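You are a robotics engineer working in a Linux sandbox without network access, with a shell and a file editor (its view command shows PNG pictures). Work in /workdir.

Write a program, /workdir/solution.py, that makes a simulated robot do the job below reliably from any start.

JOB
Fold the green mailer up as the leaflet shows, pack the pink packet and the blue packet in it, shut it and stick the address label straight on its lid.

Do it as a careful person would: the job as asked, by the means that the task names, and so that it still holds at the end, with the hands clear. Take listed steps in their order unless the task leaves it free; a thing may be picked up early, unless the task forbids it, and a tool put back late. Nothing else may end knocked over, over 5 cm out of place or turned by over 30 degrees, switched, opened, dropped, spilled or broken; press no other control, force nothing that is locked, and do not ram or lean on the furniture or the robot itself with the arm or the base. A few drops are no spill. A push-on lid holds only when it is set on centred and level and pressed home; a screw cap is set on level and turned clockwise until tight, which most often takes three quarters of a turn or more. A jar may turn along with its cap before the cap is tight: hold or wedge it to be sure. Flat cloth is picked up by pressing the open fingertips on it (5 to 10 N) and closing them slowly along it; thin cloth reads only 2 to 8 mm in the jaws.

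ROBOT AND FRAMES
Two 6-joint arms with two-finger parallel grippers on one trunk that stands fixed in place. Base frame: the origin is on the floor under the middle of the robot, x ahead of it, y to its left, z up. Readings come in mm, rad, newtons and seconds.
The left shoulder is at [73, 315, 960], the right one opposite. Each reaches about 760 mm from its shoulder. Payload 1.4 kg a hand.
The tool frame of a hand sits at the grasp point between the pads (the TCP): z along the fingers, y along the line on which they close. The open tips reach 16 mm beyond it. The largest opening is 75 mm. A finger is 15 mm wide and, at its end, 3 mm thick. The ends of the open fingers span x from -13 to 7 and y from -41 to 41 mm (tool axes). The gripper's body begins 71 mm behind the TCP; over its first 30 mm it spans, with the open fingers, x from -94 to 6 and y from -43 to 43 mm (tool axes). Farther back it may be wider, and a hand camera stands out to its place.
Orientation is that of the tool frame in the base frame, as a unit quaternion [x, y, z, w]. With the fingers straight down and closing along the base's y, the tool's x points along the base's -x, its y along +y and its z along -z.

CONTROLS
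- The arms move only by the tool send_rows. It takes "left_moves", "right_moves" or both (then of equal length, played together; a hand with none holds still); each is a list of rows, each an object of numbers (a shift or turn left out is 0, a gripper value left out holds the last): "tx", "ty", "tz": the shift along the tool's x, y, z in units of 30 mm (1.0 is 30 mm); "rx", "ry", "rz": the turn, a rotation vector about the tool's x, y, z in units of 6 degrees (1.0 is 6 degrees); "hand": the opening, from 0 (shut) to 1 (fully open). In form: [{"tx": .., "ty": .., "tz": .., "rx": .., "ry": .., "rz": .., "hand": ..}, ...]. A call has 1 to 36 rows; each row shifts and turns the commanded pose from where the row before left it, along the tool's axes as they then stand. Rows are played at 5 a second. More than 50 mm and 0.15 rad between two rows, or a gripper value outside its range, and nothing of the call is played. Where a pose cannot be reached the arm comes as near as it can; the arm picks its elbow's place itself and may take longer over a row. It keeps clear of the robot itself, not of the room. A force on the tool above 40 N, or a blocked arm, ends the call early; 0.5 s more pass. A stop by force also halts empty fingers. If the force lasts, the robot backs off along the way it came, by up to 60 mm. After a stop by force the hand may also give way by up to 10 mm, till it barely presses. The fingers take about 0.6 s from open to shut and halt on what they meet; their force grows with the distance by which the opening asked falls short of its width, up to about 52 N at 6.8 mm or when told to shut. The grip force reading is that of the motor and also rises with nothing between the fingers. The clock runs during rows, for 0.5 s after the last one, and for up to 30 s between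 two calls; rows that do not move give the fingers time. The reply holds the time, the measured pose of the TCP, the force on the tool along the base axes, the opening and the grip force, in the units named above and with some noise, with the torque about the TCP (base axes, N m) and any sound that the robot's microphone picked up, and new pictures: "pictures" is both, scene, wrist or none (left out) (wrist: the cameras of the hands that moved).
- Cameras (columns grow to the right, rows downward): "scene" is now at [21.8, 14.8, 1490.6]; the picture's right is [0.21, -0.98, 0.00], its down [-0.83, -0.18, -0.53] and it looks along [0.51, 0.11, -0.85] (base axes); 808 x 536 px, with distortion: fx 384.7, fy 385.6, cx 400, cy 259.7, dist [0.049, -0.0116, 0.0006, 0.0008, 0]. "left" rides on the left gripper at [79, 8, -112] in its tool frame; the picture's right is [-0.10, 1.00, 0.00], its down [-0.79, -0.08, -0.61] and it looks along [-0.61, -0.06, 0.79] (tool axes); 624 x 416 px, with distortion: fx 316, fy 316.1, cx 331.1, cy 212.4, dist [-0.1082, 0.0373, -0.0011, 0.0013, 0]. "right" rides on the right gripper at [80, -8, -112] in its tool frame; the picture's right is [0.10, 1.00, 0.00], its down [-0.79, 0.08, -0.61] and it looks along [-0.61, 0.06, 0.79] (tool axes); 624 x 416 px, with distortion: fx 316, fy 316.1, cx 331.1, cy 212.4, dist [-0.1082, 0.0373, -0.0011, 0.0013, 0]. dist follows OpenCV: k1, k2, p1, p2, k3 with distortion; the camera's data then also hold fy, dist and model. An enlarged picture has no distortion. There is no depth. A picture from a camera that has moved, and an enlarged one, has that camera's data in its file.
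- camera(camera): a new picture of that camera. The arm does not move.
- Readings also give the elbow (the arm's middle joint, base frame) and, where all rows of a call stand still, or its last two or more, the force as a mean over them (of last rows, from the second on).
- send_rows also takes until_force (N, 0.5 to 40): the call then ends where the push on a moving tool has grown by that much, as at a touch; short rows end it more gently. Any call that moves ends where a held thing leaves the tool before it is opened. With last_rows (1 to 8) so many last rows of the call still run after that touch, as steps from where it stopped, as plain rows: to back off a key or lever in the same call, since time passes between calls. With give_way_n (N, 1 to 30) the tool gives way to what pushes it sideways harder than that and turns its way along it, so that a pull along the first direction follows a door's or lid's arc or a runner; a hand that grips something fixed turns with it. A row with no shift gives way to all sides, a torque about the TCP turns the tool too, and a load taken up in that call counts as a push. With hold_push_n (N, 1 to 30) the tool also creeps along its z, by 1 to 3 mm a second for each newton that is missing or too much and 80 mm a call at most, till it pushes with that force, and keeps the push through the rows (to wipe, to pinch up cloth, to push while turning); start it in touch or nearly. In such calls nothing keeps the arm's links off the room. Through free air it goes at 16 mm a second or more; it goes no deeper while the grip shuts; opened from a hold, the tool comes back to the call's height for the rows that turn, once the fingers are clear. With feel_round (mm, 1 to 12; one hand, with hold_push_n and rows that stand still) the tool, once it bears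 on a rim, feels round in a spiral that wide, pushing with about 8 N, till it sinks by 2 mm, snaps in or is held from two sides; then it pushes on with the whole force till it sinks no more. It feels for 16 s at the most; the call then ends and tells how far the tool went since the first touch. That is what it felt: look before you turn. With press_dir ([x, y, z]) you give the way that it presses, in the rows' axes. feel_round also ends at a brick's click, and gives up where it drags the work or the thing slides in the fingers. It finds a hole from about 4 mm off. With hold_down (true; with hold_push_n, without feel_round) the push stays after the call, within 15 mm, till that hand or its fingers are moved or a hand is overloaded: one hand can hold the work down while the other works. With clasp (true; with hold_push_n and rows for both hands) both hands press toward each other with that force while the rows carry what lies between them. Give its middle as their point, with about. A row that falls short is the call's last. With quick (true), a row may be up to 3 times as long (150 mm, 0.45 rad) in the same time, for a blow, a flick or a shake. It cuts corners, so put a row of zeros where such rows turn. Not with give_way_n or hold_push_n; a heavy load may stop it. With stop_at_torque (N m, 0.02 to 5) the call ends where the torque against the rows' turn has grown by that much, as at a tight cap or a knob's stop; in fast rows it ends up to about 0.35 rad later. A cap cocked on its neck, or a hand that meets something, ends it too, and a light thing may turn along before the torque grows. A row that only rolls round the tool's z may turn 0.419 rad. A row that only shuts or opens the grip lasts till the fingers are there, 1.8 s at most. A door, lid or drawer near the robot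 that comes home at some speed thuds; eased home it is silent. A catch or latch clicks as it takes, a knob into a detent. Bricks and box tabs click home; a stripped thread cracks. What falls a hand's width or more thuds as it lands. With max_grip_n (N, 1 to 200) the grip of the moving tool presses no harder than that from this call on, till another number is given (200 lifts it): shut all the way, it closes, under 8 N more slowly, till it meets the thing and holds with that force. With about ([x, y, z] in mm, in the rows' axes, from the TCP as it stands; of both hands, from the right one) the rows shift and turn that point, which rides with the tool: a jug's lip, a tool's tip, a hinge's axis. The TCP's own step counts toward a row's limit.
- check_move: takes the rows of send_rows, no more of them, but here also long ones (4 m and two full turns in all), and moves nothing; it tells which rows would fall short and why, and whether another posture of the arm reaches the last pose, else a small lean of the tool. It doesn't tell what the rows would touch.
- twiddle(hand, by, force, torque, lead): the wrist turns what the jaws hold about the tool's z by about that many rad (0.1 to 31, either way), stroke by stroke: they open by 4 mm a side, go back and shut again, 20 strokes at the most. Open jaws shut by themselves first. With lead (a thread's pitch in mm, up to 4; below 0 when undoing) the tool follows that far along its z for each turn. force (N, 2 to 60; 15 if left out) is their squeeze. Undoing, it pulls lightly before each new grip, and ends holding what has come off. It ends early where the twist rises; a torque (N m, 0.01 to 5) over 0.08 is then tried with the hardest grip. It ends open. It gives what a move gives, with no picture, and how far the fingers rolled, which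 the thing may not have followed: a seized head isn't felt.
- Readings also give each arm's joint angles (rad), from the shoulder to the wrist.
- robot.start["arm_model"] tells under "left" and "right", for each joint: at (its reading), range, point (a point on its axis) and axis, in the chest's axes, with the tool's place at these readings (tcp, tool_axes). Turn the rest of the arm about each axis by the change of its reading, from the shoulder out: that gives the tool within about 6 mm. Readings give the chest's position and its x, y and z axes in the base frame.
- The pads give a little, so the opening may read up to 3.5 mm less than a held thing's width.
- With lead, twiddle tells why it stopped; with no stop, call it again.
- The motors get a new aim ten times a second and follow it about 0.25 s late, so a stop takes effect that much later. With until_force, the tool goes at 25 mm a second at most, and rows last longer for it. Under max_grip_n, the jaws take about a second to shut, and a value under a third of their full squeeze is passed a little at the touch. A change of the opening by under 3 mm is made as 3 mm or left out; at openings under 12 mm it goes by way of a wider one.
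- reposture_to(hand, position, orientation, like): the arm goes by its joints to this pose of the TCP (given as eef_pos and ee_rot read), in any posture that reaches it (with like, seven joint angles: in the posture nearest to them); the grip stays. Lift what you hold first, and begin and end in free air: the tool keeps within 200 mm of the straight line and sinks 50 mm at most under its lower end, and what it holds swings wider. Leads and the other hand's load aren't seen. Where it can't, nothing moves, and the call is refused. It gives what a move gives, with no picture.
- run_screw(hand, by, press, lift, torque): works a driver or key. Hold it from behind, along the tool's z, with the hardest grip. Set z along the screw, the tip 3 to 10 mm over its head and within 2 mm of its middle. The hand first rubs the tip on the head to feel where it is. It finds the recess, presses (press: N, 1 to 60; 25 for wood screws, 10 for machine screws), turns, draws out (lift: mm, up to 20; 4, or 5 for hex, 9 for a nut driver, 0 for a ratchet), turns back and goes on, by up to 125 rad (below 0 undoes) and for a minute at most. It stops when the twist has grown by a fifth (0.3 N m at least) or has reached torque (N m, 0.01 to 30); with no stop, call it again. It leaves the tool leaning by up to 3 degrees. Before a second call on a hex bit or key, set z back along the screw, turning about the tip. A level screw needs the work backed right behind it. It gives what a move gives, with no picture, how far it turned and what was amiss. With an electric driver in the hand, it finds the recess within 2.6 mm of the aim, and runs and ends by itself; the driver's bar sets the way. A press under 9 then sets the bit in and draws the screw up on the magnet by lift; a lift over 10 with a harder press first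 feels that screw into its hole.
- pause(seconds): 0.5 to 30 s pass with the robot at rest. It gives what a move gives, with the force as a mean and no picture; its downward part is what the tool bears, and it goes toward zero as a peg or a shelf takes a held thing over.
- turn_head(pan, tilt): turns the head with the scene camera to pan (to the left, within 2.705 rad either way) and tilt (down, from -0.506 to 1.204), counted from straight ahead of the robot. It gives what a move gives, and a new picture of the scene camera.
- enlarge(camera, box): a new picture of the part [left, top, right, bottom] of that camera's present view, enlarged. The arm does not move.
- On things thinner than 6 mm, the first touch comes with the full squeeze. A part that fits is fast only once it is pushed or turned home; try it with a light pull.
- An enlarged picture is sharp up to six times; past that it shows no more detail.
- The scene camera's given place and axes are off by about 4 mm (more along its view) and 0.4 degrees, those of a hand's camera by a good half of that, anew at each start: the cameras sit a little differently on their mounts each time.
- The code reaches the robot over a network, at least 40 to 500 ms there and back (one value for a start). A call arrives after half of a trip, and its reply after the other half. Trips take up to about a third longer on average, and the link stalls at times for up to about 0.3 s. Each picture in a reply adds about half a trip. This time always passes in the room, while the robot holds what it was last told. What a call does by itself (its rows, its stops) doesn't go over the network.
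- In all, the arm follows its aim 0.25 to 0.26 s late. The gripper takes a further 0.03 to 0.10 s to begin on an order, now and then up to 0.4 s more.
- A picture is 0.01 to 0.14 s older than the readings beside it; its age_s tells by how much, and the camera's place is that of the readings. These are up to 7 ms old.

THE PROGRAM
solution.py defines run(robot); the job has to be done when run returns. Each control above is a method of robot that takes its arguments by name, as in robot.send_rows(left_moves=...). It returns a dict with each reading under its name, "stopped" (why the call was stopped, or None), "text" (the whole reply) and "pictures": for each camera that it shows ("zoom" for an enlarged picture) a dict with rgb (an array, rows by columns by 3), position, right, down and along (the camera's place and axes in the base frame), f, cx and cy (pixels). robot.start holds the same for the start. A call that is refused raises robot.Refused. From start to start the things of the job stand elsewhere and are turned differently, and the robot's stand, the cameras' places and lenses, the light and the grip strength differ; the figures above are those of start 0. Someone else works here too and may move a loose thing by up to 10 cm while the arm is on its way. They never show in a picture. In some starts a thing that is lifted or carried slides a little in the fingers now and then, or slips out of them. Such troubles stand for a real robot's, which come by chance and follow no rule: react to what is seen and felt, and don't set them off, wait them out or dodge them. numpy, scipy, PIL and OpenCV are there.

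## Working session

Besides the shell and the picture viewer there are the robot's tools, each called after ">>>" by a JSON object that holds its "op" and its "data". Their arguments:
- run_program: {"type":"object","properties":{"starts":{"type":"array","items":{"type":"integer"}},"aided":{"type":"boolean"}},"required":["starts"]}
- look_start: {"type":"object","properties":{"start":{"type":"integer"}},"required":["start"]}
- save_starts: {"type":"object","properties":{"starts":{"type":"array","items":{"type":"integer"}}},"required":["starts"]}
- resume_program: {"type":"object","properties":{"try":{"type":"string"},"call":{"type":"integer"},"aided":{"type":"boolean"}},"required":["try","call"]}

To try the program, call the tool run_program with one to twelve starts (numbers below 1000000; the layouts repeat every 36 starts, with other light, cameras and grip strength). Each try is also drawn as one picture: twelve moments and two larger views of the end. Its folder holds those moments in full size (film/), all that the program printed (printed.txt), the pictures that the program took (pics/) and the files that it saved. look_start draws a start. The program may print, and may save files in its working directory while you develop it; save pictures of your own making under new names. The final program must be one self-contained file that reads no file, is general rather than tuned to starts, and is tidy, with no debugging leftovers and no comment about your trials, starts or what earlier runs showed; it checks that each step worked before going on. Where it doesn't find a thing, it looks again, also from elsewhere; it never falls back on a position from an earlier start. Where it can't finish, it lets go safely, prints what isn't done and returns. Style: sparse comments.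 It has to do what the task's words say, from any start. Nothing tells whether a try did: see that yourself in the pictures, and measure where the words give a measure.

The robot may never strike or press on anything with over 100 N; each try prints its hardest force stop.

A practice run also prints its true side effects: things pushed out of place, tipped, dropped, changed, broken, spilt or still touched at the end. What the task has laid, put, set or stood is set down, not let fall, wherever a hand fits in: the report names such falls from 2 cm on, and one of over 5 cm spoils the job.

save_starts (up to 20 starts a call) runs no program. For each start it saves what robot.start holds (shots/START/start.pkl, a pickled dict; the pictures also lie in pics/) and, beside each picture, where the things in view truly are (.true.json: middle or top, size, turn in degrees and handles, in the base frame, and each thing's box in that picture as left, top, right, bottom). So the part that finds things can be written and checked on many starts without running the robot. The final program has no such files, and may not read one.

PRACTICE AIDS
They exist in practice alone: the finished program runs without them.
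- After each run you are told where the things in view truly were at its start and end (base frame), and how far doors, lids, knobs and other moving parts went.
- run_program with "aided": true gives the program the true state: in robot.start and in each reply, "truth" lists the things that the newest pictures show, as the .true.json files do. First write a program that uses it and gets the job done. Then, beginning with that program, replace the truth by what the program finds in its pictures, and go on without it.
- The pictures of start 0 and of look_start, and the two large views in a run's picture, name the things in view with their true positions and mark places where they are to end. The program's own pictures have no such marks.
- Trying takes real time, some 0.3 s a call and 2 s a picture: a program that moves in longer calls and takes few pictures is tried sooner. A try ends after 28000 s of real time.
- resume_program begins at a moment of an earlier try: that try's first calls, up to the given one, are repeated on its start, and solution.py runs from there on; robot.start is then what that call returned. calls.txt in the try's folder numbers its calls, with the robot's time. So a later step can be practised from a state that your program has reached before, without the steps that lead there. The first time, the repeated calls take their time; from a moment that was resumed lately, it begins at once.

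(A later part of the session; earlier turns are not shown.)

```bash
cd /workdir && cat src/sight.py src/survey.py
```

```text
def tint(rgb, colour):
    """Above zero where a pixel has the colour."""
    r, g, b = np.moveaxis(rgb, -1, 0)
    excess, least = {"green": (g - np.maximum(r, b), 0.11), "blue": (b - np.maximum(r, g), 0.16),
                     "pink": (np.minimum((r + b) / 2 - g, r - b), 0.13)}[colour]
    return excess / ((r + g + b) / 3 + 15) - least


class Chart:
    """A level grid of points, to which pictures are mapped."""

    def __init__(self, low, high, pitch, height=TABLE):
        self.low, self.pitch, self.height = np.array(low[:2], float), pitch, height
        x, y = np.meshgrid(*(np.arange(a, b, pitch) for a, b in zip(self.low, high)))
        self.points = np.dstack([x, y, np.full(x.shape, height)])

    def cells(self, points):
        return (np.asarray(points)[..., :2] - self.low) / self.pitch

    def shadow(self, solids, eye):
        """The cells that these convex solids hide from the eye."""
        mask = np.zeros(self.points.shape[:2], np.uint8)
        for points in solids:
            cast = eye + (points - eye) * (self.height - eye[2]) / np.minimum(points[:, 2:] - eye[2], -1)
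            cv2.fillConvexPoly(mask, cv2.convexHull((8 * self.cells(cast)).astype(np.int32)), 1, shift=3)
        return mask > 0

    def patches(self, mask, least):
        """The points of each connected patch of at least that area, the largest first."""
        count, index = cv2.connectedComponents(mask.astype(np.uint8), connectivity=4)
        areas = np.bincount(index.ravel()) * self.pitch ** 2
        return [self.points[index == i, :2].astype(np.float32) for i in np.argsort(-areas) if i and areas[i] > least]


class View:
    """A picture with the pose of its camera."""

    def __init__(self, picture, correction):
        axes = Rotation.from_matrix(np.transpose([picture[axis] for axis in ("right", "down", "along")])).as_matrix()
        self.correction, self.pose = correction, correction @ frame(axes, picture["position"])
        self.eye = self.pose[:3, 3]
        self.focus, self.centre = np.array([picture["f"], picture.get("fy", picture["f"])]), (picture["cx"], picture["cy"])
        self.lens = picture.get("dist", np.zeros(5))
        self.rgb = cv2.GaussianBlur(np.float32(picture["rgb"]), (0, 0), 0.7)

    def project(self, points):
        local = apply(inverse(self.pose), points)
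        x, y = np.moveaxis(np.clip(local[..., :2] / np.maximum(local[..., 2:], 1), -1.5, 1.5), -1, 0)
        r, (k1, k2, p1, p2) = x * x + y * y, self.lens[:4]
        scale = 1 + r * (k1 + k2 * r) + 2 * (p1 * y + p2 * x)
        return np.float32(np.stack([x * scale + p2 * r, y * scale + p1 * r], -1) * self.focus + self.centre)

    def sample(self, points):
        """The colours at a grid of points; not a number where they are hidden or out of view."""
        return cv2.remap(self.rgb, self.project(points), None, cv2.INTER_LINEAR, borderValue=[np.nan] * 3)

    def covered(self, solids):
        mask = np.zeros(self.rgb.shape[:2], np.uint8)
        for points in solids:
            if ((points - self.eye) @ self.pose[:3, 2]).min() > 30:
                cv2.fillConvexPoly(mask, cv2.convexHull(self.project(points).astype(np.int32)), 1)
        return cv2.dilate(mask, np.ones((11, 11))) > 0

    def hide(self, solids):
        self.rgb[self.covered(solids)] = np.nan

    @cached_property
    def green(self):
        return tint(self.rgb, "green") > 0

    def edges(self, points, normals, reach):
        """How far along each normal the green ends, sought within `reach` pixels, and a pixel's size there."""
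        pixel = (points - self.eye) @ self.pose[:3, 2] / self.focus[0]
        steps = np.arange(-reach, reach + 1.0)
        green = tint(self.sample(points[:, None] + (normals * pixel[:, None])[:, None] * steps[:, None]), "green")
        inner, outer = green[:, :-1], green[:, 1:]
        found = np.where((inner > 0) & (outer <= 0), steps[:-1] + inner / np.maximum(inner - outer, 1e-6), np.inf)
        return found[np.arange(len(found)), np.abs(found).argmin(1)] * pixel, pixel


def panel_rim(name):
    """Points round a panel, the way out at each, and whether the edge is a cut one."""
    outline = np.array(PANELS[name][3], np.float32)
    sense = np.sign(cv2.contourArea(outline, True))
    rim = [(*point, *unit([q[1] - p[1], p[0] - q[0]]) * sense)
           for p, q in zip(outline, np.roll(outline, -1, 0)) for point in strung(p, q, 4.5)[1:-1]]
    points, out = np.hsplit(np.array(rim), 2)
    cut = [all(cv2.pointPolygonTest(np.float32(panel[3]), tuple(p), False) < 0 for panel in PANELS.values()) for p in points + out]
    return np.c_[points, np.zeros(len(rim))], np.c_[out, np.zeros(len(rim))], np.array(cut)


RIMS = {name: panel_rim(name) for name in PANELS}
BOUNDS = {name: ConvexHull(panel[3]).equations for name, panel in PANELS.items()}


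def hangs_from(name, crease):
    return name is not None and (name == crease or hangs_from(PANELS[name][0], crease))


def card_solids(place, angles):
    return [apply(place @ T, [(u, v, CARD / 2) for u, v in PANELS[name][3]]) for name, T in folded(angles).items()]


def first_hit(eye, points, poses):
    """Where the ray to each point meets the card, as a share of the way to the point."""
    nearest = np.full(len(points), np.inf)
    for name, T in poses.items():
        start = apply(inverse(T), eye)
        rays = apply(inverse(T), points) - start
        share = (CARD * (start[2] > 0) - start[2]) / rays[:, 2]
        inside = ((start + share[:, None] * rays)[:, :2] @ BOUNDS[name][:, :2].T + BOUNDS[name][:, 2]).max(1) < 0.3
        nearest = np.where(inside & (share > 0), np.minimum(nearest, share), nearest)
    return nearest


def contour(eye, place, angles):
    """Where the eye sees the green of the card end: the points, their normals and their panels' numbers."""
    poses, rows = {name: place @ T for name, T in folded(angles).items()}, []
    for number, (name, T) in enumerate(poses.items()):
        points, out, cut = RIMS[name]
        points, out = apply(T, points + CARD * UP * (apply(inverse(T), eye)[2] > 0)), out @ T[:3, :3].T
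        rays = unit(points - eye)
        across = np.cross(rays, np.cross(T[:3, 2], out))
        normals = unit(across)
        facing = (normals * out).sum(1) * (np.linalg.norm(across, axis=1) > 0.5)
        brown = cut & ((rays * out).sum(1) < -0.7)
        rows.append(np.c_[points, normals * np.sign(facing)[:, None], brown, np.full(len(cut), number)][np.abs(facing) > 0.06])
    rows = np.concatenate(rows)
    behind = first_hit(eye, rows[:, :3] + 3.5 * rows[:, 3:6], poses)
    rows = rows[np.isinf(behind) | ((rows[:, 6] > 0) & (behind > 1.01))]
    return rows[:, :3], rows[:, 3:6], rows[:, 7].astype(int)


def match(view, clues, pose, yaws, reach, pitch):
    """The pose near this one, turned by one of the yaws, in which each clue's solids cover the most of its evidence; and the mean of that."""
    corners = apply(pose, np.concatenate([solid for _, solids in clues for solid in solids]))
    middle, radius = pose[:3, 3], np.linalg.norm(corners - pose[:3, 3], axis=1).max() + np.ptp(corners[:, 2])
    wide, close = (Chart(middle - r, middle + r, pitch, middle[2]) for r in (radius + reach, radius))
    colours = view.sample(wide.points)
    seen = [cv2.GaussianBlur(np.float32(evidence(colours)) * np.isfinite(colours[..., 0]), (0, 0), 1.5) for evidence, _ in clues]
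    found = []
    for yaw in yaws:
        turned = tipped(middle, UP, yaw) @ pose
        masks = np.float32([close.shadow([apply(turned, solid) for solid in solids], view.eye) for _, solids in clues])
        _, score, _, cell = cv2.minMaxLoc(sum(cv2.matchTemplate(*pair, cv2.TM_CCORR) for pair in zip(seen, masks)))
        found.append((score, shifted(turned, [*(pitch * np.array(cell) - reach), 0]), score / masks.sum()))
    return max(found, key=lambda f: f[0])[1:]


def locate(view, place, angles, yaws, reach):
    return match(view, [(lambda rgb: 2 * (tint(rgb, "green") > 0) - 1, card_solids(np.eye(4), angles))], place, yaws, reach, 4)[0]


# `agreed` and `missed` count the visible points of the contour that do and do not lie on an edge in the picture;
# `stray` is the green area (cm2) that the fit leaves unexplained.
Fit = namedtuple("Fit", "place angles information agreed missed stray")


def fit_card(view, place, angles, pivot=None):
    """Fit the place and the angles of the loose creases; with a pivot the card may also leave the table."""
    loose = [name for name, angle in angles.items() if angle % 90]
    hangs = np.array([[hangs_from(name, crease) for crease in loose] for name in PANELS])
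    lying = 1e-5 if pivot is None else 1
    prior = np.r_[30, 30, 30 * lying, 0.2 * lying, 0.2 * lying, 0.2, [0.08] * len(loose)] ** -2.0
    middle, angles, total = place[:3, 3] if pivot is None else pivot, dict(angles), np.zeros(len(prior))
    for reach in (30, 24, 18, 13, 9, 7, 7) + (() if pivot is None else (5, 4, 4)):
        points, normals, panels = contour(view.eye, place, angles)
        offsets, pixel = view.edges(points, normals, reach)
        hinges = [(np.cross(place[:3, :3] @ axis, points - apply(place, point)) * normals).sum(1)
                  for point, axis in (crease_line(name, angles) for name in loose)]
        slopes = np.c_[normals, np.cross(points - middle, normals), np.reshape(hinges, (-1, len(points))).T * hangs[panels]]
        found, step = np.isfinite(offsets), np.zeros(len(prior))
        slopes, wanted = slopes[found] / pixel[found, None], offsets[found] / pixel[found]
        for _ in range(5):
            weighted = slopes.T / (1 + ((wanted - slopes @ step) * 4 / reach) ** 2)
            information = weighted @ slopes + np.diag(prior)
            step = np.linalg.solve(information, weighted @ wanted - prior * total)
        total += step
        place = nudge(step, middle) @ place
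        angles.update({name: angles[name] + math.degrees(change) for name, change in zip(loose, step[6:])})
    seen, close = np.isfinite(view.sample(points[None])[0, :, 0]), np.abs(offsets) < 0.62 * reach * pixel
    stray = (view.green & ~view.covered(card_solids(place, angles))).sum() * pixel.mean() ** 2 / 100
    return Fit(place, angles, information, (seen & close).sum(), (seen & ~close).sum(), stray)


def reshaped(mask, how, cells):
    return cv2.morphologyEx(np.uint8(mask), how, cv2.getStructuringElement(cv2.MORPH_ELLIPSE, (cells, cells))) > 0


def packet_clues(colour):
    return [(lambda rgb: 3 * (tint(rgb, colour) > 0), [PACKET])]


def grey(rgb, wood):
    """The brightness of what has no colour, relative to the table's."""
    red, green, blue = np.moveaxis(rgb / wood, -1, 0)
    return np.where((blue > 1.35 * red) & (blue > 1.2 * green) & (green > red), red, np.nan)


def label_clues(wood):
    margin = [block(x, y, [0]) for x, y in (((-58, 58), (46, 92)), ((-58, -50), (-12, 46)), ((50, 58), (-12, 46)))]
    return [(lambda rgb: 2 * reshaped(grey(rgb, wood) > 0.9, cv2.MORPH_CLOSE, 5) - 1, [LABEL]),
            (lambda rgb: 3 * (grey(rgb, wood) < 0.8) - 1, margin)]


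def wood_colour(view):
    colours = view.sample(Chart((300, -350), (600, 350), 8).points)
    warmth = colours[..., 0] / (colours[..., 2] + 5)
    return np.median(colours[warmth > 0.9 * np.nanpercentile(warmth, 90)], axis=0)


def wooden(rgb, wood):
    shade = rgb / wood
    level = shade.mean(-1, keepdims=True)
    return ((np.abs(shade - level) < 0.09 * level) & (level > 0.4)).all(-1)


def find_table(view, wood):
    """The corner of the room in which the table stands, with x toward the wall behind and y toward the one on the left."""
    chart = Chart((100, -700), (1100, 800), 4)
    points = chart.points[reshaped(wooden(view.sample(chart.points), wood), cv2.MORPH_OPEN, 5)]

    def edge(values):
        values = np.sort(values)
        rank = np.arange(len(values))
        scores = rank - np.searchsorted(values, values - 12) - 0.3 * rank[::-1]
        return scores.max(), values[scores.argmax()]

    found = [(R, *map(edge, (points @ R).T[:2])) for R in (turn(UP, yaw) for yaw in np.arange(-12.25, 12.5, 0.5))]
    R, (_, x), (_, y) = max(found, key=lambda f: f[1][0] + f[2][0])
    return frame(R, R @ [x, y, TABLE])


def find_others(view, wood, table, known):
    """Solids round whatever else stands on the table. What hides the table's far edge is tall and leans back."""
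    chart = Chart((100, -800), (1000, 750), 4)
    colours, (x, y, _) = view.sample(chart.points), np.moveaxis(apply(inverse(table), chart.points), -1, 0)
    explained = wooden(colours, wood) | reshaped(chart.shadow(known, view.eye), cv2.MORPH_DILATE, 9) | np.isnan(colours[..., 0])
    mask = reshaped((15 - DEPTH < x) & (x < -25) & (y < -25) & ~explained, cv2.MORPH_OPEN, 5)
    for points in chart.patches(mask, 900):
        foot = cv2.approxPolyDP(cv2.convexHull(points), 4, True)[:, 0]
        foot = np.c_[foot, np.full(len(foot), TABLE)]
        tall = apply(inverse(table), foot)[:, 0].max() > -60
        yield np.r_[foot - 50 * UP, foot, foot + (table[:3, :3] @ [70, 0, 270] if tall else 35 * UP)]
AREA = (140, -720), (860, 720)
PACKETS = ("pink", "blue")
SPRUNG = {"lid": 55, "tuck": 55}
# How far off an arm's joints, its base and its camera may be, then the head camera (mm and rad).
ARM_ERRORS = np.repeat([0.02, 0.07, 8, 0.02, 2, 0.005], 3)
HEAD_ERRORS = np.repeat([5, 0.007], 3)
Sighting = namedtuple("Sighting", "arm q way assumed place pivot weight")


def merit(fit):
    return fit.agreed - 2 * fit.missed - 3 * fit.stray - 5 * max(0, fit.angles["front"] - 102)


def sound(fit):
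    return fit.agreed - 2 * fit.missed > 40


class Surveyor(Mover):
    """Finds the things on the table, and the errors of the arms and cameras."""

    def __init__(self, robot):
        super().__init__(robot)
        self.sight, self.sightings, self.contacts, self.errors = np.eye(4), [], [], np.zeros(45)
        self.wide = View(robot.turn_head(pan=0, tilt=1.0)["pictures"]["scene"], self.sight)
        self.wood = wood_colour(self.wide)
        self.table = find_table(self.wide, self.wood)
        self.furnish()

    def view(self, low, high, top=80):
        """An enlarged picture of that part of the table, without the robot."""
        corners = self.wide.project(block(*zip(low[:2], high[:2]), (TABLE, TABLE + top)))
        size = np.array(self.wide.rgb.shape[1::-1])
        box = np.r_[np.clip(corners.min(0), 0, size - 60), np.clip(corners.max(0), 60, size)]
        view = View(self.robot.enlarge(camera="scene", box=box.astype(int).tolist())["pictures"]["zoom"], self.sight)
        view.hide(self.robot_solids())
        return view

    def view_round(self, points, margin=50):
        return self.view(points.min(0) - margin, points.max(0) + margin, points[:, 2].max() - TABLE)

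    def hand_view(self, arm):
        self.hold(arm, pictures="wrist")
        view = View(self.reply["pictures"][arm.name], arm.pose @ arm.mount @ inverse(arm.read))
        view.hide(self.robot_solids())
        return view

    def robot_solids(self):
        solids, cube = [block((-100, 153), (-450, 450), (855, 890))], block(*[(-34, 34)] * 3)
        for arm in self.arms:
            joints = limbs(arm, arm.q)[1]
            solids += [apply(arm.pose, solid) for solid in hand_shape(4 * round(arm.opening / 4)).solids]
            solids += [np.r_[cube + p, cube + q] for p, q in zip(joints, joints[1:])]
        return solids

    def search(self, guess, seek):
        """Where a thing may be, with the picture that shows it: as guessed, then as seen from the head and from the hands."""
        if guess is not None:
            yield guess, []
        self.rest()
        view = self.view(*AREA)
        yield seek(view), []
        for arm in self.arms:
            for y in (250, 90):
                self.travel(arm, Touch(posed(attitude(-25 * arm.side, 4), [290, y * arm.side, 945]), WIDEST))
                view = self.hand_view(arm)
                yield seek(view), [view]
            self.rest(arm)

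    def find(self, name):
        """The pose of a packet, or of the label on its feeder."""
        clues, height = (packet_clues(name), 9) if name in PACKETS else (label_clues(self.wood), 75)
        halves = [self.table @ frame(None, [-350, y, height]) for y in (-300, -880)]

        def seek(view):
            return max((match(view, clues, half, range(0, 360, 12), 292, 4) for half in halves), key=lambda found: found[1])[0]

        for guess, views in self.search(self.loose.get(name), seek):
            for view in [self.view_round(guess[None, :3, 3], 100), *views]:
                pose, score = match(view, clues, guess, range(0, 360, 6), 60, 2)
                self.noted("find", name, view, pose, score)
                if score > 0.65 and gap(pose, guess)[0] < 45:
                    self.loose[name] = match(view, clues[:1], pose, np.arange(-8, 8, 0.5), 6, 0.75)[0]
                    if name == "label":
                        self.loose["feeder"] = self.loose[name]
                    self.furnish()
                    return self.loose[name]
        raise Failed(f"the {name}{' packet' * (name in PACKETS)} is not to be seen")

    def card(self, place=None):
        return apply(self.place if place is None else place, card_points(tuple(self.angles.items())))

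    def card_view(self, place):
        view = self.view_round(self.card(place))
        view.hide([apply(T, SOLIDS[name]) for name, T in self.loose.items()])
        self.seen = view
        return view

    def look(self, *creases):
        """Find the mailer's place and angles; the named creases may stand anyhow."""
        middle = frame(None, [430, -40, TABLE])
        known = self.place if self.place[2, 3] else None
        for guess, _ in self.search(known, lambda view: locate(view, middle, self.angles, self.headings(), 320)):
            view = self.card_view(guess)
            starts = guess, locate(view, guess, self.angles, range(-24, 25, 4), 60)
            fit = max((fit_card(view, place, self.angles) for place in starts), key=merit)
            for crease in creases:
                doubts = [{crease: angle} for angle in (1, 12, 30, 55, 80, 105)] if fit.angles[crease] != 90 else [SPRUNG] * (crease == "lid")
                other = max([fit, *(fit_card(view, fit.place, {**fit.angles, **doubt}) for doubt in doubts)], key=merit)
                if merit(other) > merit(fit) + 15:
                    fit = other
            self.noted("look", view, fit)
            if sound(fit):
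                self.place, self.angles = fit.place, fit.angles
                if self.angles["lid"] > 90:
                    self.angles["lid"] = 89
                return
        raise Failed("the mailer is not to be seen")

    def glance(self):
        """Check the mailer's place while the hands are at it."""
        fit = fit_card(self.card_view(self.place), self.place, self.angles)
        self.noted("glance", self.seen, fit)
        if fit.missed > fit.agreed or gap(fit.place, self.place)[0] > 25:
            raise Failed("the mailer was moved")
        if sound(fit):
            self.place = fit.place

    def headings(self):
        """A shut box looks the same from both ends."""
        return heading(self.place) + np.arange(-60, 61, 6) if self.angles["lid"] > 45 else range(0, 360, 6)

    def take_stock(self):
        self.rest()
        view = self.view(*AREA)
        self.table = find_table(view, self.wood)
        self.furnish()
        self.rest()
        self.look()
        for name in (*PACKETS, "label"):
            self.find(name)
        known = card_solids(self.place, self.angles) + [apply(T, SOLIDS[name]) for name, T in self.loose.items()]
        self.others = list(find_others(view, self.wood, self.table, known))
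        self.furnish()

    def viewpoints(self, arm, count):
        """Widely differing poses from which the hand's camera sees much of the blank."""
        found = []
        eye, along = np.array([79, 8 * arm.side, -112]), unit([-0.5, -0.06 * arm.side, 0.87])
        for _ in range(4000):
            R = attitude(*RANDOM.uniform([-150, -35, -75], [150, 60, 75]))
            ray = R @ along
            target = apply(self.place, [0, 55, 0]) + [*RANDOM.uniform(-60, 60, 2), 0]
            touch = Touch(posed(R, target - ray * RANDOM.uniform(230, 330), eye))
            if ray[2] < -0.5 and touch.pose[2, 3] > TABLE + 85 and arm.at_ease(arm.solve(touch.pose), 0.15):
                spare = margins(self.stage({arm: touch, self.hand(arm.side): self.resting(self.hand(arm.side))}), self.room)
                if all(m > (15 if "joints" in name else 35) for name, m in spare.items() if name.startswith((arm.name, "hands"))):
                    found.append((arm.solve(touch.pose), touch))
            if len(found) > 12 * count:
                break
        chosen = found[:1]
        while len(chosen) < min(count, len(found)):
            chosen.append(max(found, key=lambda f: min(np.linalg.norm(f[0] - q) for q, _ in chosen)))
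        while chosen:
            yield chosen.pop(np.argmin([np.abs(q - arm.aim).max() for q, _ in chosen]))[1]

    def sighting(self, view, arm=None):
        pivot = (arm.pose if arm else self.place)[:3, 3]
        view.hide([apply(T, SOLIDS[name]) for name, T in self.loose.items()])
        fit = fit_card(view, locate(view, self.place, self.angles, (-8, -4, 0, 4, 8), 80), self.angles, pivot)
        self.noted("sighting", view, fit)
        if fit.agreed < 70 + 3 * fit.missed:
            return []
        spread = np.linalg.inv(fit.information) + np.diag(np.repeat([0.6, 0.002] if arm else [0.3, 0.0005], 3) ** 2)
        return [Sighting(arm, arm and arm.q, arm and arm.way[0], arm.pose @ arm.mount if arm else self.sight,
                         fit.place, pivot, np.linalg.inv(np.linalg.cholesky(spread)))]

    def calibrate(self):
        """Look at the flat blank with every camera, and find the errors that make all the sightings agree."""
        self.take_stock()
        sightings, before = self.sighting(self.view_round(self.card())), self.place
        for arm in self.arms:
            seen = []
            for count in (9, 4, 4):
                for touch in self.viewpoints(arm, count) if len(seen) < 8 else ():
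                    self.travel(arm, touch, 35)
                    seen += self.sighting(self.hand_view(arm), arm)
            self.rest(arm)
            if len(seen) < 6 or not sightings:
                raise Failed("the cameras do not see enough of the blank")
            sightings += seen
        self.look()
        if gap(before, self.place)[0] > 4:
            raise Failed("the blank was moved")
        self.sightings = sightings
        self.adjust()
        self.take_stock()

    def adjust(self):
        def misfit(x):
            errors, (dx, dy, yaw) = x[:42] * np.r_[ARM_ERRORS, ARM_ERRORS, HEAD_ERRORS], x[42:]
            for arm, e in zip(self.arms, (errors[:18], errors[18:36])):
                arm.offset, arm.base, arm.mount = e[:6], nudge(e[6:12], arm.shoulder), nudge(e[12:], [79, 0, -112])
            self.sight, out = nudge(errors[36:], self.wide.eye), [x]
            first = self.sightings[0].place
            place = frame(turn(UP, heading(first) + 5 * yaw), [*first[:2, 3] + [50 * dx, 50 * dy], TABLE])
            for s in self.sightings:
                camera = s.arm.true_pose(s.q, s.way) @ s.arm.mount if s.arm else self.sight
                off = s.assumed @ inverse(camera) @ place @ inverse(s.place)
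                out.append(s.weight @ np.r_[apply(off, s.pivot) - s.pivot, rot_log(off[:3, :3])])
            out += [np.full(6, 0.6 * (apply(arm.true_pose(q), TIP)[2] - TABLE - CARD)) for arm, q in self.contacts]
            return np.concatenate(out)

        for _ in range(3):
            start, slopes, weights = misfit(self.errors), approx_fprime(self.errors, misfit, 1e-4), 1
            for _ in range(10):
                step = np.linalg.solve(slopes.T * weights @ slopes, -slopes.T * weights @ start)
                left = ((start + slopes @ step)[len(step):].reshape(-1, 6) ** 2).mean(1)
                weights = np.r_[np.ones(len(step)), np.repeat(1 / (1 + left / 6), 6)]
            self.errors = self.errors + step
        self.noted("adjusted", misfit(self.errors))
        if np.median(np.abs(misfit(self.errors))) > 2:
            self.sightings = []
            raise Failed("the cameras do not agree")
```

```bash
cd /workdir && cat src/fold.py
```

```text
def rested(place, angles):
    return shifted(place, UP * (TABLE + CARD / 2 - apply(place, card_points(tuple(angles.items())))[:, 2].min()))


def side_wall(side):
    return ("base", *((part, side) for part in ("outer", "top", "inner", "front ear", "back ear")))


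PIN = [(20, -10, 45), (35, 15, 55), (0, -40, 30), (90, -20, 130)]
# The three crease angles of a side wall; the hand's lean and opening; its push on the card and toward the box.
ROLL = [(40, 0, 0, 55, 0, 0.8, 0), (58, 2, 1, 55, 0, 1.3, 0), (76, 3, 2, 55, 0, 1.5, 0), (90, 6, 5, 55, 0, 2.2, 0),
        (91, 8, 7, 55, 70, 2.3, 0), (92, 18, 15, 50, 70, 3.2, 0), (89, 30, 25, 45, 70, 3.4, -0.5), (85, 42, 35, 40, 70, 3.6, -0.3),
        (83, 54, 45, 34, 68, 3.8, 0), (83, 63, 55, 26, 60, 4.0, 1), (84, 70, 65, 18, 50, 4.0, 2.5), (86, 76, 72, 10, 38, 4.0, 3.5)]


class Folder(Arranger):
    def nudging(self, angles, panel, along, depth, R, opening=0.0, finger=0, free=1, moments=None):
        """A fingertip on a panel's outer face, `depth` in from its edge, holding its crease at that angle."""
        angles = {**self.angles, **angles}
        _, crease, away, _ = PANELS[panel]
        T = panel_pose(panel, angles)
        out, normal = T[:3, :2] @ away, T[:3, 2]
        edge = apply(T, [*(crease + np.multiply(away, panel_size(panel)[1]) + along * np.abs(away[::-1])), 0])
        flanks = np.concatenate([(FINGER[4:8] * [1, s, 1] - TIP) @ R.T for s in ([finger] if finger else [1, -1])])
        ride = np.clip(np.arctan2(flanks @ normal, flanks @ out).max(), 0, 1.2) if R[:, 2] @ out < 0 else 0
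        corner = 5.5 * abs(R[:, 0] @ normal) + (1.2 if finger else 2.5) * abs(R[:, 1] @ normal)
        tip = edge - depth * (math.cos(ride) * out + math.sin(ride) * normal) - corner * normal
        contact = edge if ride else tip
        moments = {panel: crease_moment(panel, angles[panel], self.angles[panel]), **(moments or {})}
        levers = np.array([cross(axis, contact - point) for point, axis in (crease_line(name, angles) for name in moments)])
        force = np.linalg.solve(levers.T @ levers + 60 * np.eye(3), levers.T @ list(moments.values()))
        at, turned = TIP + [0, finger * (opening / 2 + 1.2), 0], self.place[:3, :3]
        axes = np.array([normal, out, cross(normal, out)]) @ turned.T
        return Touch(self.place @ posed(R, tip, at), opening, turned @ force, at, (), axes, free, depth + 10)

    def pinning(self, side, u, right, back, spin):
        pose = self.place @ posed(leaning(right, back, spin, side), [side * u, 0, CARD + 2])
        return {self.hand(side): Touch(pose, force=-20 * UP, near=25)}

    def lift_front(self):
        """With one fingertip pressed on the base and the other against the front wall's edge, tip the hand till the crease gives."""
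        def spanning(tilt, finger, v, height, push, side, u, lean):
            at = TIP + [0, side * finger * 36.5, 0]
            pose = self.place @ posed(turn([-1, 0, 0], tilt) @ leaning(lean, 0, 90, side), [side * u, v, height + 5 * abs(sin(lean))], at)
            return {self.hand(side): Touch(pose, 72, -push * UP, at, ("base", "front"))}

        states = (-6, 1, -131, 44, 0), (-2.5, -1, -45, 3, 23), (29, -1, -45, 3, 23)
        way = self.prepare("lift the front wall", lambda *s: [self.stage(spanning(*state, *s)) for state in states],
                           [(45, 28, 65), (0, -10, 30)], ways=[(1,), (-1,)])
        arm = self.hand(way[0])
        self.approach(arm, spanning(-6, 1, -131, 4, 0, *way)[arm], 40 * UP, self.glance)
        self.glide(spanning(-6, 1, -130, 0, 0.5, *way), spanning(-6, 1, -118, 0.5, 0, *way), step=2)
        self.settle(arm, tries=1)
        self.snap("nudged", arm.name)
        level = spanning(*states[1], *way)[arm]
        self.glide({arm: backed(level, NONE)}, {arm: level._replace(at=0.83 * level.at + 0.17 * TIP)}, rows=4)
        self.hold(arm, 3, 0, max_grip_n=14)
        self.snap("shut", arm.name)
        if arm.opening < 55:
            raise Failed("the finger missed the front wall's edge")
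        with suppress(Failed):
            self.glide(*[{arm: spanning(tilt, *states[2][1:], *way)[arm]._replace(opening=0)} for tilt in range(2, 30, 3)])
        self.snap("tipped", arm.name)
        self.hold(arm, 2, 1)
        self.glide(spanning(24, -1, -45, 6, 0, *way), spanning(10, -1, -52, 55, 0, *way), rows=3, max_grip_n=200)
        self.angles["front"] = 10

    def raise_front(self):
        left, right = self.arms

        def pushed(angle, u, entry, lean, back, *pin):
            lean, depth = np.interp(angle, [22, 80], [entry, lean]), np.interp(angle, [3, 16, 35, 60], [0, 8, 8, 15])
            touch = self.nudging({"front": angle}, "front", u, depth - 6 * abs(sin(lean)) * (angle < 20), leaning(lean, back, 90), 32, 1)
            held = Touch(self.place @ posed(leaning(*pin, -1), [-18, 32, CARD + 2]), force=-20 * UP, near=25)
            return self.stage({right: touch, left: held}, {"front": angle})

        rest = self.angles["front"]
        settings = self.prepare("raise the front wall", lambda *s: [pushed(a, *s) for a in (rest, 90, 158)],
                                [(35, 20, 55), (0, -15, 15), (25, 0, 45), (-30, -45, -25)] + PIN[1:])
        first = pushed(rest, *settings).hands
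        self.press({left: first[left]})
        self.glance()
        first = pushed(rest, *settings).hands
        self.approach(right, backed(first[right], -10 * self.place[:3, 1]), 45 * UP)
        self.glide({right: first[right]}, step=4)
        self.guide([{right: pushed(a, *settings).hands[right]} for a in (*range(22, 143, 12), 150, 158) if a > rest], give=4, astray=11.5, optional=2)
        self.snap("front", "right")
        self.robot.pause(seconds=18)
        self.angles.update({"front": 93, ("front ear", 1): -22, ("front ear", -1): -22})
        free = backed(pushed(85, *settings).hands[right], NONE)
        self.glide({right: pushed(128, *settings).hands[right]}, {right: free}, {right: backed(free, -45 * free.pose[:3, 2])}, rows=3)
        self.leave(left, 80 * UP)

    def raise_back(self):
        """Break the back crease by lifting the base, take the lid while it hangs in the air, and pull the back wall over by it."""
        left, right = self.arms
        broken = 30.0

        def lifting(angle, u, slant, *pin):
            place, angles = self.place @ tipped([0, 59, CARD / 2], [-1, 0, 0], angle), {"back": angle, "front": min(self.angles["front"], 104 - angle)}
            grip = self.front_grip(place, angles, u, slant)
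            force = place[:3, 2] * (crease_moment("back", angle, 0) / 118 + 0.2)
            held = Touch(self.place @ posed(leaning(*pin, -1), [-45, 76, CARD + 2]), force=-14 * UP, near=25)
            return self.stage({right: grip._replace(force=force, axes=place[:3, [2, 1, 0]].T, free=1), left: held}, angles, place)

        def both(place, angles, u, slant, v, skew, loaded=False):
            angles = {**self.angles, **angles}
            lid = place @ panel_pose("lid", angles) @ gripping(-60, v, -skew)
            crease = apply(inverse(lid) @ place, crease_line("lid", angles)[0] + [u, 0, 0])
            wall = (place @ panel_pose("back", angles))[:3, [2, 1, 0]].T
            bend = crease_moment("back", angles["back"], broken) + np.interp(angles["back"], [140, 157], [0, 130])
            unbend = crease_moment("lid", angles["lid"], 0)
            pushes = [(bend - unbend) / 63, min(-bend / 118 - 0.5, (bend - unbend) / 63 * cos(angles["back"]))]
            force = np.linalg.lstsq([wall[0], place[:3, 2]], pushes, rcond=None)[0] * loaded
            counter = -force * [1, 1, angles["back"] < 80] - loaded * UP * (angles["back"] >= 80)
            return self.stage({left: Touch(lid, 0, force, crease, ("lid", ("wing", -1)), wall, 1),
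                               right: self.front_grip(place, angles, u, slant)._replace(force=counter, axes=place[:3, [1, 0, 2]].T, free=1)},
                              angles, place)

        def taking(tilt, roll, yaw, pull, sag, *grips):
            R = turn(UP, yaw) @ turn([0, 1, 0], roll) @ turn([-1, 0, 0], tilt + 0.8 * roll + broken)
            angles = {**self.angles, "front": 85 - sag, "back": broken}
            return both(rested(self.place @ posed(R, [0, -59 - pull, 0], [0, -59, 0]), angles), angles, *grips)

        def bending(angle, *grips):
            return both(self.place, {"front": np.interp(angle, [95, 157], [82, 66]), "back": angle, "lid": np.interp(angle, [95, 157], [0, -50])}, *grips, loaded=True)

        def lowering(share, take, *grips):
            angles = {**self.angles, "front": 82, "back": 80}
            angles = {name: angle + share * (angles[name] - angle) for name, angle in take.angles.items()}
            return both(rested(blend(take.place, self.place, share), angles), angles, *grips, loaded=True)

        def stages(*settings):
            take, grips = taking(*settings), settings[5:]
            wide = take.hands[left]._replace(opening=WIDEST)
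            eased = both(self.place, {"back": 92, "lid": -22}, *grips)
            out = backed(eased.hands[left], -85 * eased.hands[left].pose[:3, 2], opening=WIDEST)
            return [take._replace(hands={**take.hands, left: t}) for t in (wide, backed(wide, -85 * take.place[:3, 0]))] + [
                lowering(0.35, take, *grips), lowering(0.7, take, *grips), bending(110, *grips), bending(157, *grips), eased._replace(hands={left: out})]

        settings = self.prepare("raise the back wall", stages, [
            (5, -5, 30), (15, 0, 35), (0, -40, 40), (0, -60, 100), (15, 0, 30), (10, -30, 50), (25, -10, 45), (180, 160, 205), (20, -10, 40)])
        grips = settings[5:]
        pin = self.plan("break the back crease", lambda *s: [lifting(a, *grips[:2], *s) for a in (0, 58)], [(40, 15, 60), (0, -30, 40), (60, -30, 130)])
        flat = lifting(0, *grips[:2], *pin).hands
        self.grasp(right, flat[right], -60 * flat[right].pose[:3, 2], check=self.glance)
        self.press({left: flat[left]})
        self.guide([{right: lifting(a, *grips[:2], *pin).hands[right]} for a in (8, 18, 28, 38, 48, 58)], limit=3)
        self.snap("broken")
        self.glide(*[{right: backed(lifting(a, *grips[:2], *pin).hands[right], NONE)} for a in (48, 39, broken)])
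        target, rests, eased, take = self.place, self.angles, lifting(broken, *grips[:2], *pin), taking(*settings)
        try:
            self.place, self.angles = eased.place, eased.angles
            self.leave(left, -90 * flat[left].pose[:3, 2])
            self.rest(left)
            self.glide({right: take.hands[right]._replace(force=0.4 * UP)})
            self.settle(right, tries=1)
            self.place, self.angles = take.place, take.angles
            self.snap("lifted")
            self.grasp(left, take.hands[left], -85 * take.place[:3, 0], WIDEST)
        except Failed:
            self.withdraw(left)
            self.glide({right: backed(flat[right], NONE)}, step=8)
            raise
        finally:
            self.place, self.angles = target, rests
        self.glide(*[lowering(share, take, *grips).hands for share in np.linspace(0.1, 1, 10)])
        self.snap("down")
        self.guide([bending(angle, *grips).hands for angle in (90, 104, 118, 130, 140, 149, 157)], limit=4, give=10, optional=2)
        self.snap("bent")
        self.robot.pause(seconds=18)
        self.angles.update({"back": 92, "lid": -22, ("back ear", 1): -22, ("back ear", -1): -22})
        rest = both(target, {}, *grips).hands
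        self.glide(rest, rows=8)
        self.leave(left, -85 * rest[left].pose[:3, 2], WIDEST)
        self.leave(right, 65 * UP, 30)

    def fold_ear(self, wall, side):
        arm, ear, way = self.hand(side), (wall + " ear", side), 1 if wall == "back" else -1
        start = self.angles[ear]

        def touch(angle, right, back, spin, swing):
            R = turn(UP, -side * way * swing * (1 - angle / 145)) @ leaning(right, back, spin, side)
            push = self.nudging({ear: angle, wall: upright(angle)}, ear, way * 81, np.interp(angle, [0, 50], [17, 20]), R)
            return push._replace(force=0.85 * push.force - UP * np.interp(angle, [60, 110], [0, 1.2]))

        def upright(angle):
            return np.interp(angle, [0, 60], [self.angles[wall], 90])

        def stages(*settings):
            first, holder = touch(start, *settings[:4]), self.pinning(-side, *settings[4:])
            return [self.stage({arm: backed(first, 30 * first.axes[1] - 10 * first.axes[0]), **holder})] + [
                self.stage({arm: touch(a, *settings[:4]), **holder}, {ear: a, wall: upright(a)}) for a in (start, 40, 90, 145)]

        leans = [(45, 25, 72), (-10, -35, 35), (-40, -100, 130), (0, -30, 30)]
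        others = [(*lean, *(liked for liked, _, _ in PIN)) for lean in ((50, 0, -80, 0), (65, 0, 20, 0))]
        lean, pin = np.split(np.array(self.prepare("fold an ear", stages, leans + PIN, others)), 2)
        self.press(self.pinning(-side, *pin))
        self.glance()
        first = touch(start, *lean)
        self.approach(arm, backed(first, -10 * first.axes[0]), 30 * first.axes[1])
        self.guide([{arm: touch(angle, *lean)} for angle in np.linspace(start, 145, 11)[1:]], limit=3, give=1.5, astray=15)
        self.robot.pause(seconds=6)
        self.snap("ear", arm.name)
        self.angles[ear] = self.angles[wall] = 82
        last = touch(62, *lean)
        self.glide(*[{arm: touch(angle, *lean)} for angle in (125, 105, 85)], {arm: backed(last, NONE)})
        self.leave(arm, -30 * last.pose[:3, 2])
        self.rest(arm)
        self.leave(self.hand(-side), 70 * UP)

    def rock(self, side):
        """Bend a side flap up by tipping the box onto it."""
        arm = self.hand(side)

        def rocked(angle, u, slant, wall=self.angles["front"]):
            place = self.place @ tipped([side * 88.5, 0, CARD / 2], [0, side, 0], angle)
            grip = self.front_grip(place, {"front": wall}, u, slant, side)
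            edge = apply(inverse(grip.pose) @ self.place, [side * 135, -50, 0])
            return self.stage({arm: grip._replace(force=-UP * min(4.5, angle / 4), at=edge)}, {("outer", side): angle}, place)

        most, *grip = self.prepare("tip the box", lambda most, *grip: [rocked(a, *grip) for a in (0, most / 2, most)],
                                   [(64, 50, 66), (0, -45, 45), (-10, -35, 25)])
        level, angles = rocked(0, *grip).hands[arm], np.linspace(0, most, 7)
        self.grasp(arm, level, -60 * level.pose[:3, 2], 30, self.glance)
        self.glide(*[rocked(angle, *grip).hands for angle in angles[1:]])
        self.snap("rocked")
        self.robot.pause(seconds=4)
        self.glide(*[{arm: backed(rocked(angle, *grip).hands[arm], NONE)} for angle in angles[-2::-1]], rocked(0, *grip, 92).hands)
        self.angles["outer", side] = sprung_back(most)
        self.leave(arm, 65 * UP, 30)

    def stand_back(self):
        """Draw the back wall upright by one of its ears, so that they lie low enough for the side walls to fold over them."""
        def drawn(angle, push, side, slant):
            ear = "back ear", side
            pose = self.place @ panel_pose(ear, {**self.angles, "back": angle}) @ gripping(side * 113, 97, -90 - side * slant, -side)
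            return self.stage({self.hand(side): Touch(pose, force=-push * UP, on=(ear,))}, {"back": angle})

        def stages(*grip):
            first = drawn(start, 0, *grip)
            return [first._replace(hands={arm: t._replace(opening=30) for arm, t in first.hands.items()}), drawn(91, 3, *grip)]

        start = self.angles["back"]
        grip = self.prepare("stand the back wall up", stages, [(25, 5, 45)], ways=[(side,) for side in (1, -1) if self.angles["top", side] < 20])
        (arm, first), = drawn(start, 0, *grip).hands.items()
        self.grasp(arm, first, -55 * first.pose[:3, 2], 30, self.glance)
        self.glide(drawn(91, 3, *grip).hands, rows=6)
        self.snap("stood", arm.name)
        self.angles["back"] = 89
        self.leave(arm, -55 * arm.goal[:3, 2], 24)

    def roll_side(self, side):
        """Raise a side flap and roll it over the ears; one that is curled already is first stood up by the outer finger."""
        arm = self.hand(side)
        outer, top, inner = (("outer", side), ("top", side), ("inner", side))
        curled = self.angles[top] + self.angles[inner] > 55

        def rolled(wall, strip, fold, lean, opening, push, inward, v, back, *pin):
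            angles, R = {outer: wall, top: strip, inner: fold}, leaning(lean, back, 0, side)
            if push is None:
                touch = self.nudging(angles, outer, v, 25, R, opening, -side)
            else:
                touch = self.nudging(angles, inner, v, 22, R, opening, side, 1 + (strip > 25))
                touch = touch._replace(force=push * touch.axes[0] - inward * side * self.place[:3, 0])
            return self.stage({arm: touch._replace(on=(outer, top, inner)), **self.pinning(-side, *pin)}, angles)

        def stages(*settings):
            first, *later = (rolled(*course[i], *settings) for i in (0, len(course) // 3, -5, -3, -1))
            holder, (v, back) = self.pinning(-side, *settings[2:]), settings[:2]
            locking = self.squeezing(side, v, back, 22, 4), backed(self.seating(side, 0), 12 * UP, force=-28 * UP)
            later += [self.stage({arm: touch, **holder}, dict.fromkeys((outer, top, inner), 90)) for touch in locking]
            return [self.stage({arm: backed(first.hands[arm], away - 8 * first.hands[arm].axes[0]), **holder}), *later]

        start, away = [self.angles[part] for part in (outer, top, inner)], 32 * side * self.place[:3, 0]
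        if curled:
            course = [(wall, *start[1:], 55, 72, None, 0) for wall in np.linspace(min(start[0], 70), 88, 5)] + ROLL[8:]
        else:
            course = [(*start, 55, 0, 0, 0)] + [(state[0], *np.maximum(state[1:3], start[1:]), *state[3:]) for state in ROLL if state[0] > min(start[0] + 5, 80)]
        settings = self.prepare("roll a side wall", stages, [(19, 12, 25), (-25, -45, -5)] + PIN)
        self.press(self.pinning(-side, *settings[2:]))
        self.glance()
        steps = [{arm: rolled(*state, *settings).hands[arm]} for state in course]
        self.approach(arm, backed(steps[0][arm], -8 * steps[0][arm].axes[0]), away)
        upright = 5 if curled else -7
        self.guide(steps[1:upright], limit=1)
        self.snap("up", arm.name)
        self.guide(steps[upright:-3], limit=3)
        self.snap("over", arm.name)
        self.guide(steps[-3:], limit=3)
        self.snap("rolled", arm.name)
        self.lock_side(side, *settings[:2])
        self.angles.update({outer: 90, top: 90, inner: 90, ("front ear", side): 90, ("back ear", side): 90})
        if self.locked(-side):
            self.angles.update(front=90, back=90)
        self.rest(arm)
        self.leave(self.hand(-side), 70 * UP)

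    def locked(self, side):
        return self.angles["inner", side] == 90

    def squeezing(self, side, v, back, lean, lift):
        pose = self.place @ posed(leaning(lean, back, 0, side), [side * 90, v, 26], TIP - [0, side * 4.5, 0])
        return Touch(pose, 0, lift * UP, on=side_wall(side))

    def seating(self, side, push, opening=0):
        return Touch(self.place @ posed(leaning(0, -49, 0, side), [side * 85.5, -44, 67], PALM), opening, -push * UP, PALM, side_wall(side))

    def lock_side(self, side, v, back):
        """Squeeze the rolled flap into a double wall, ease its tabs over the floor, and press them home with the palm."""
        arm, level = self.hand(side), self.squeezing(side, v, back, 0, -1)
        self.clicks = 0
        self.glide({arm: level}, rows=6)
        for lean in (16, 22, 28):
            self.glide({arm: self.squeezing(side, v, back, lean, 4)}, {arm: level}, rows=5)
            if arm.opening < 11:
                break
        self.snap("squeezed", arm.name)
        if not 6 < arm.opening < 12:
            raise Failed("a side wall does not close")
        self.hold(arm, 3, 0, max_grip_n=9)
        self.glide({arm: self.seating(side, 10)}, rows=8)
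        for push in (18, 23, 27, 30):
            self.glide({arm: self.seating(side, push)}, rows=3)
            self.noted("seat", push, arm.miss(PALM), arm.force)
            if self.clicks > 1:
                break
        self.snap("clicked", arm.name)
        self.glide({arm: self.seating(side, 22, 14)}, {arm: self.seating(side, 22, 20)}, {arm: self.seating(side, 0, 20)}, rows=3)
        self.glide({arm: backed(self.seating(side, 0, 20), 75 * UP)}, max_grip_n=200)
        if not self.clicks:
            raise Failed("the tabs of a side wall did not click")
```

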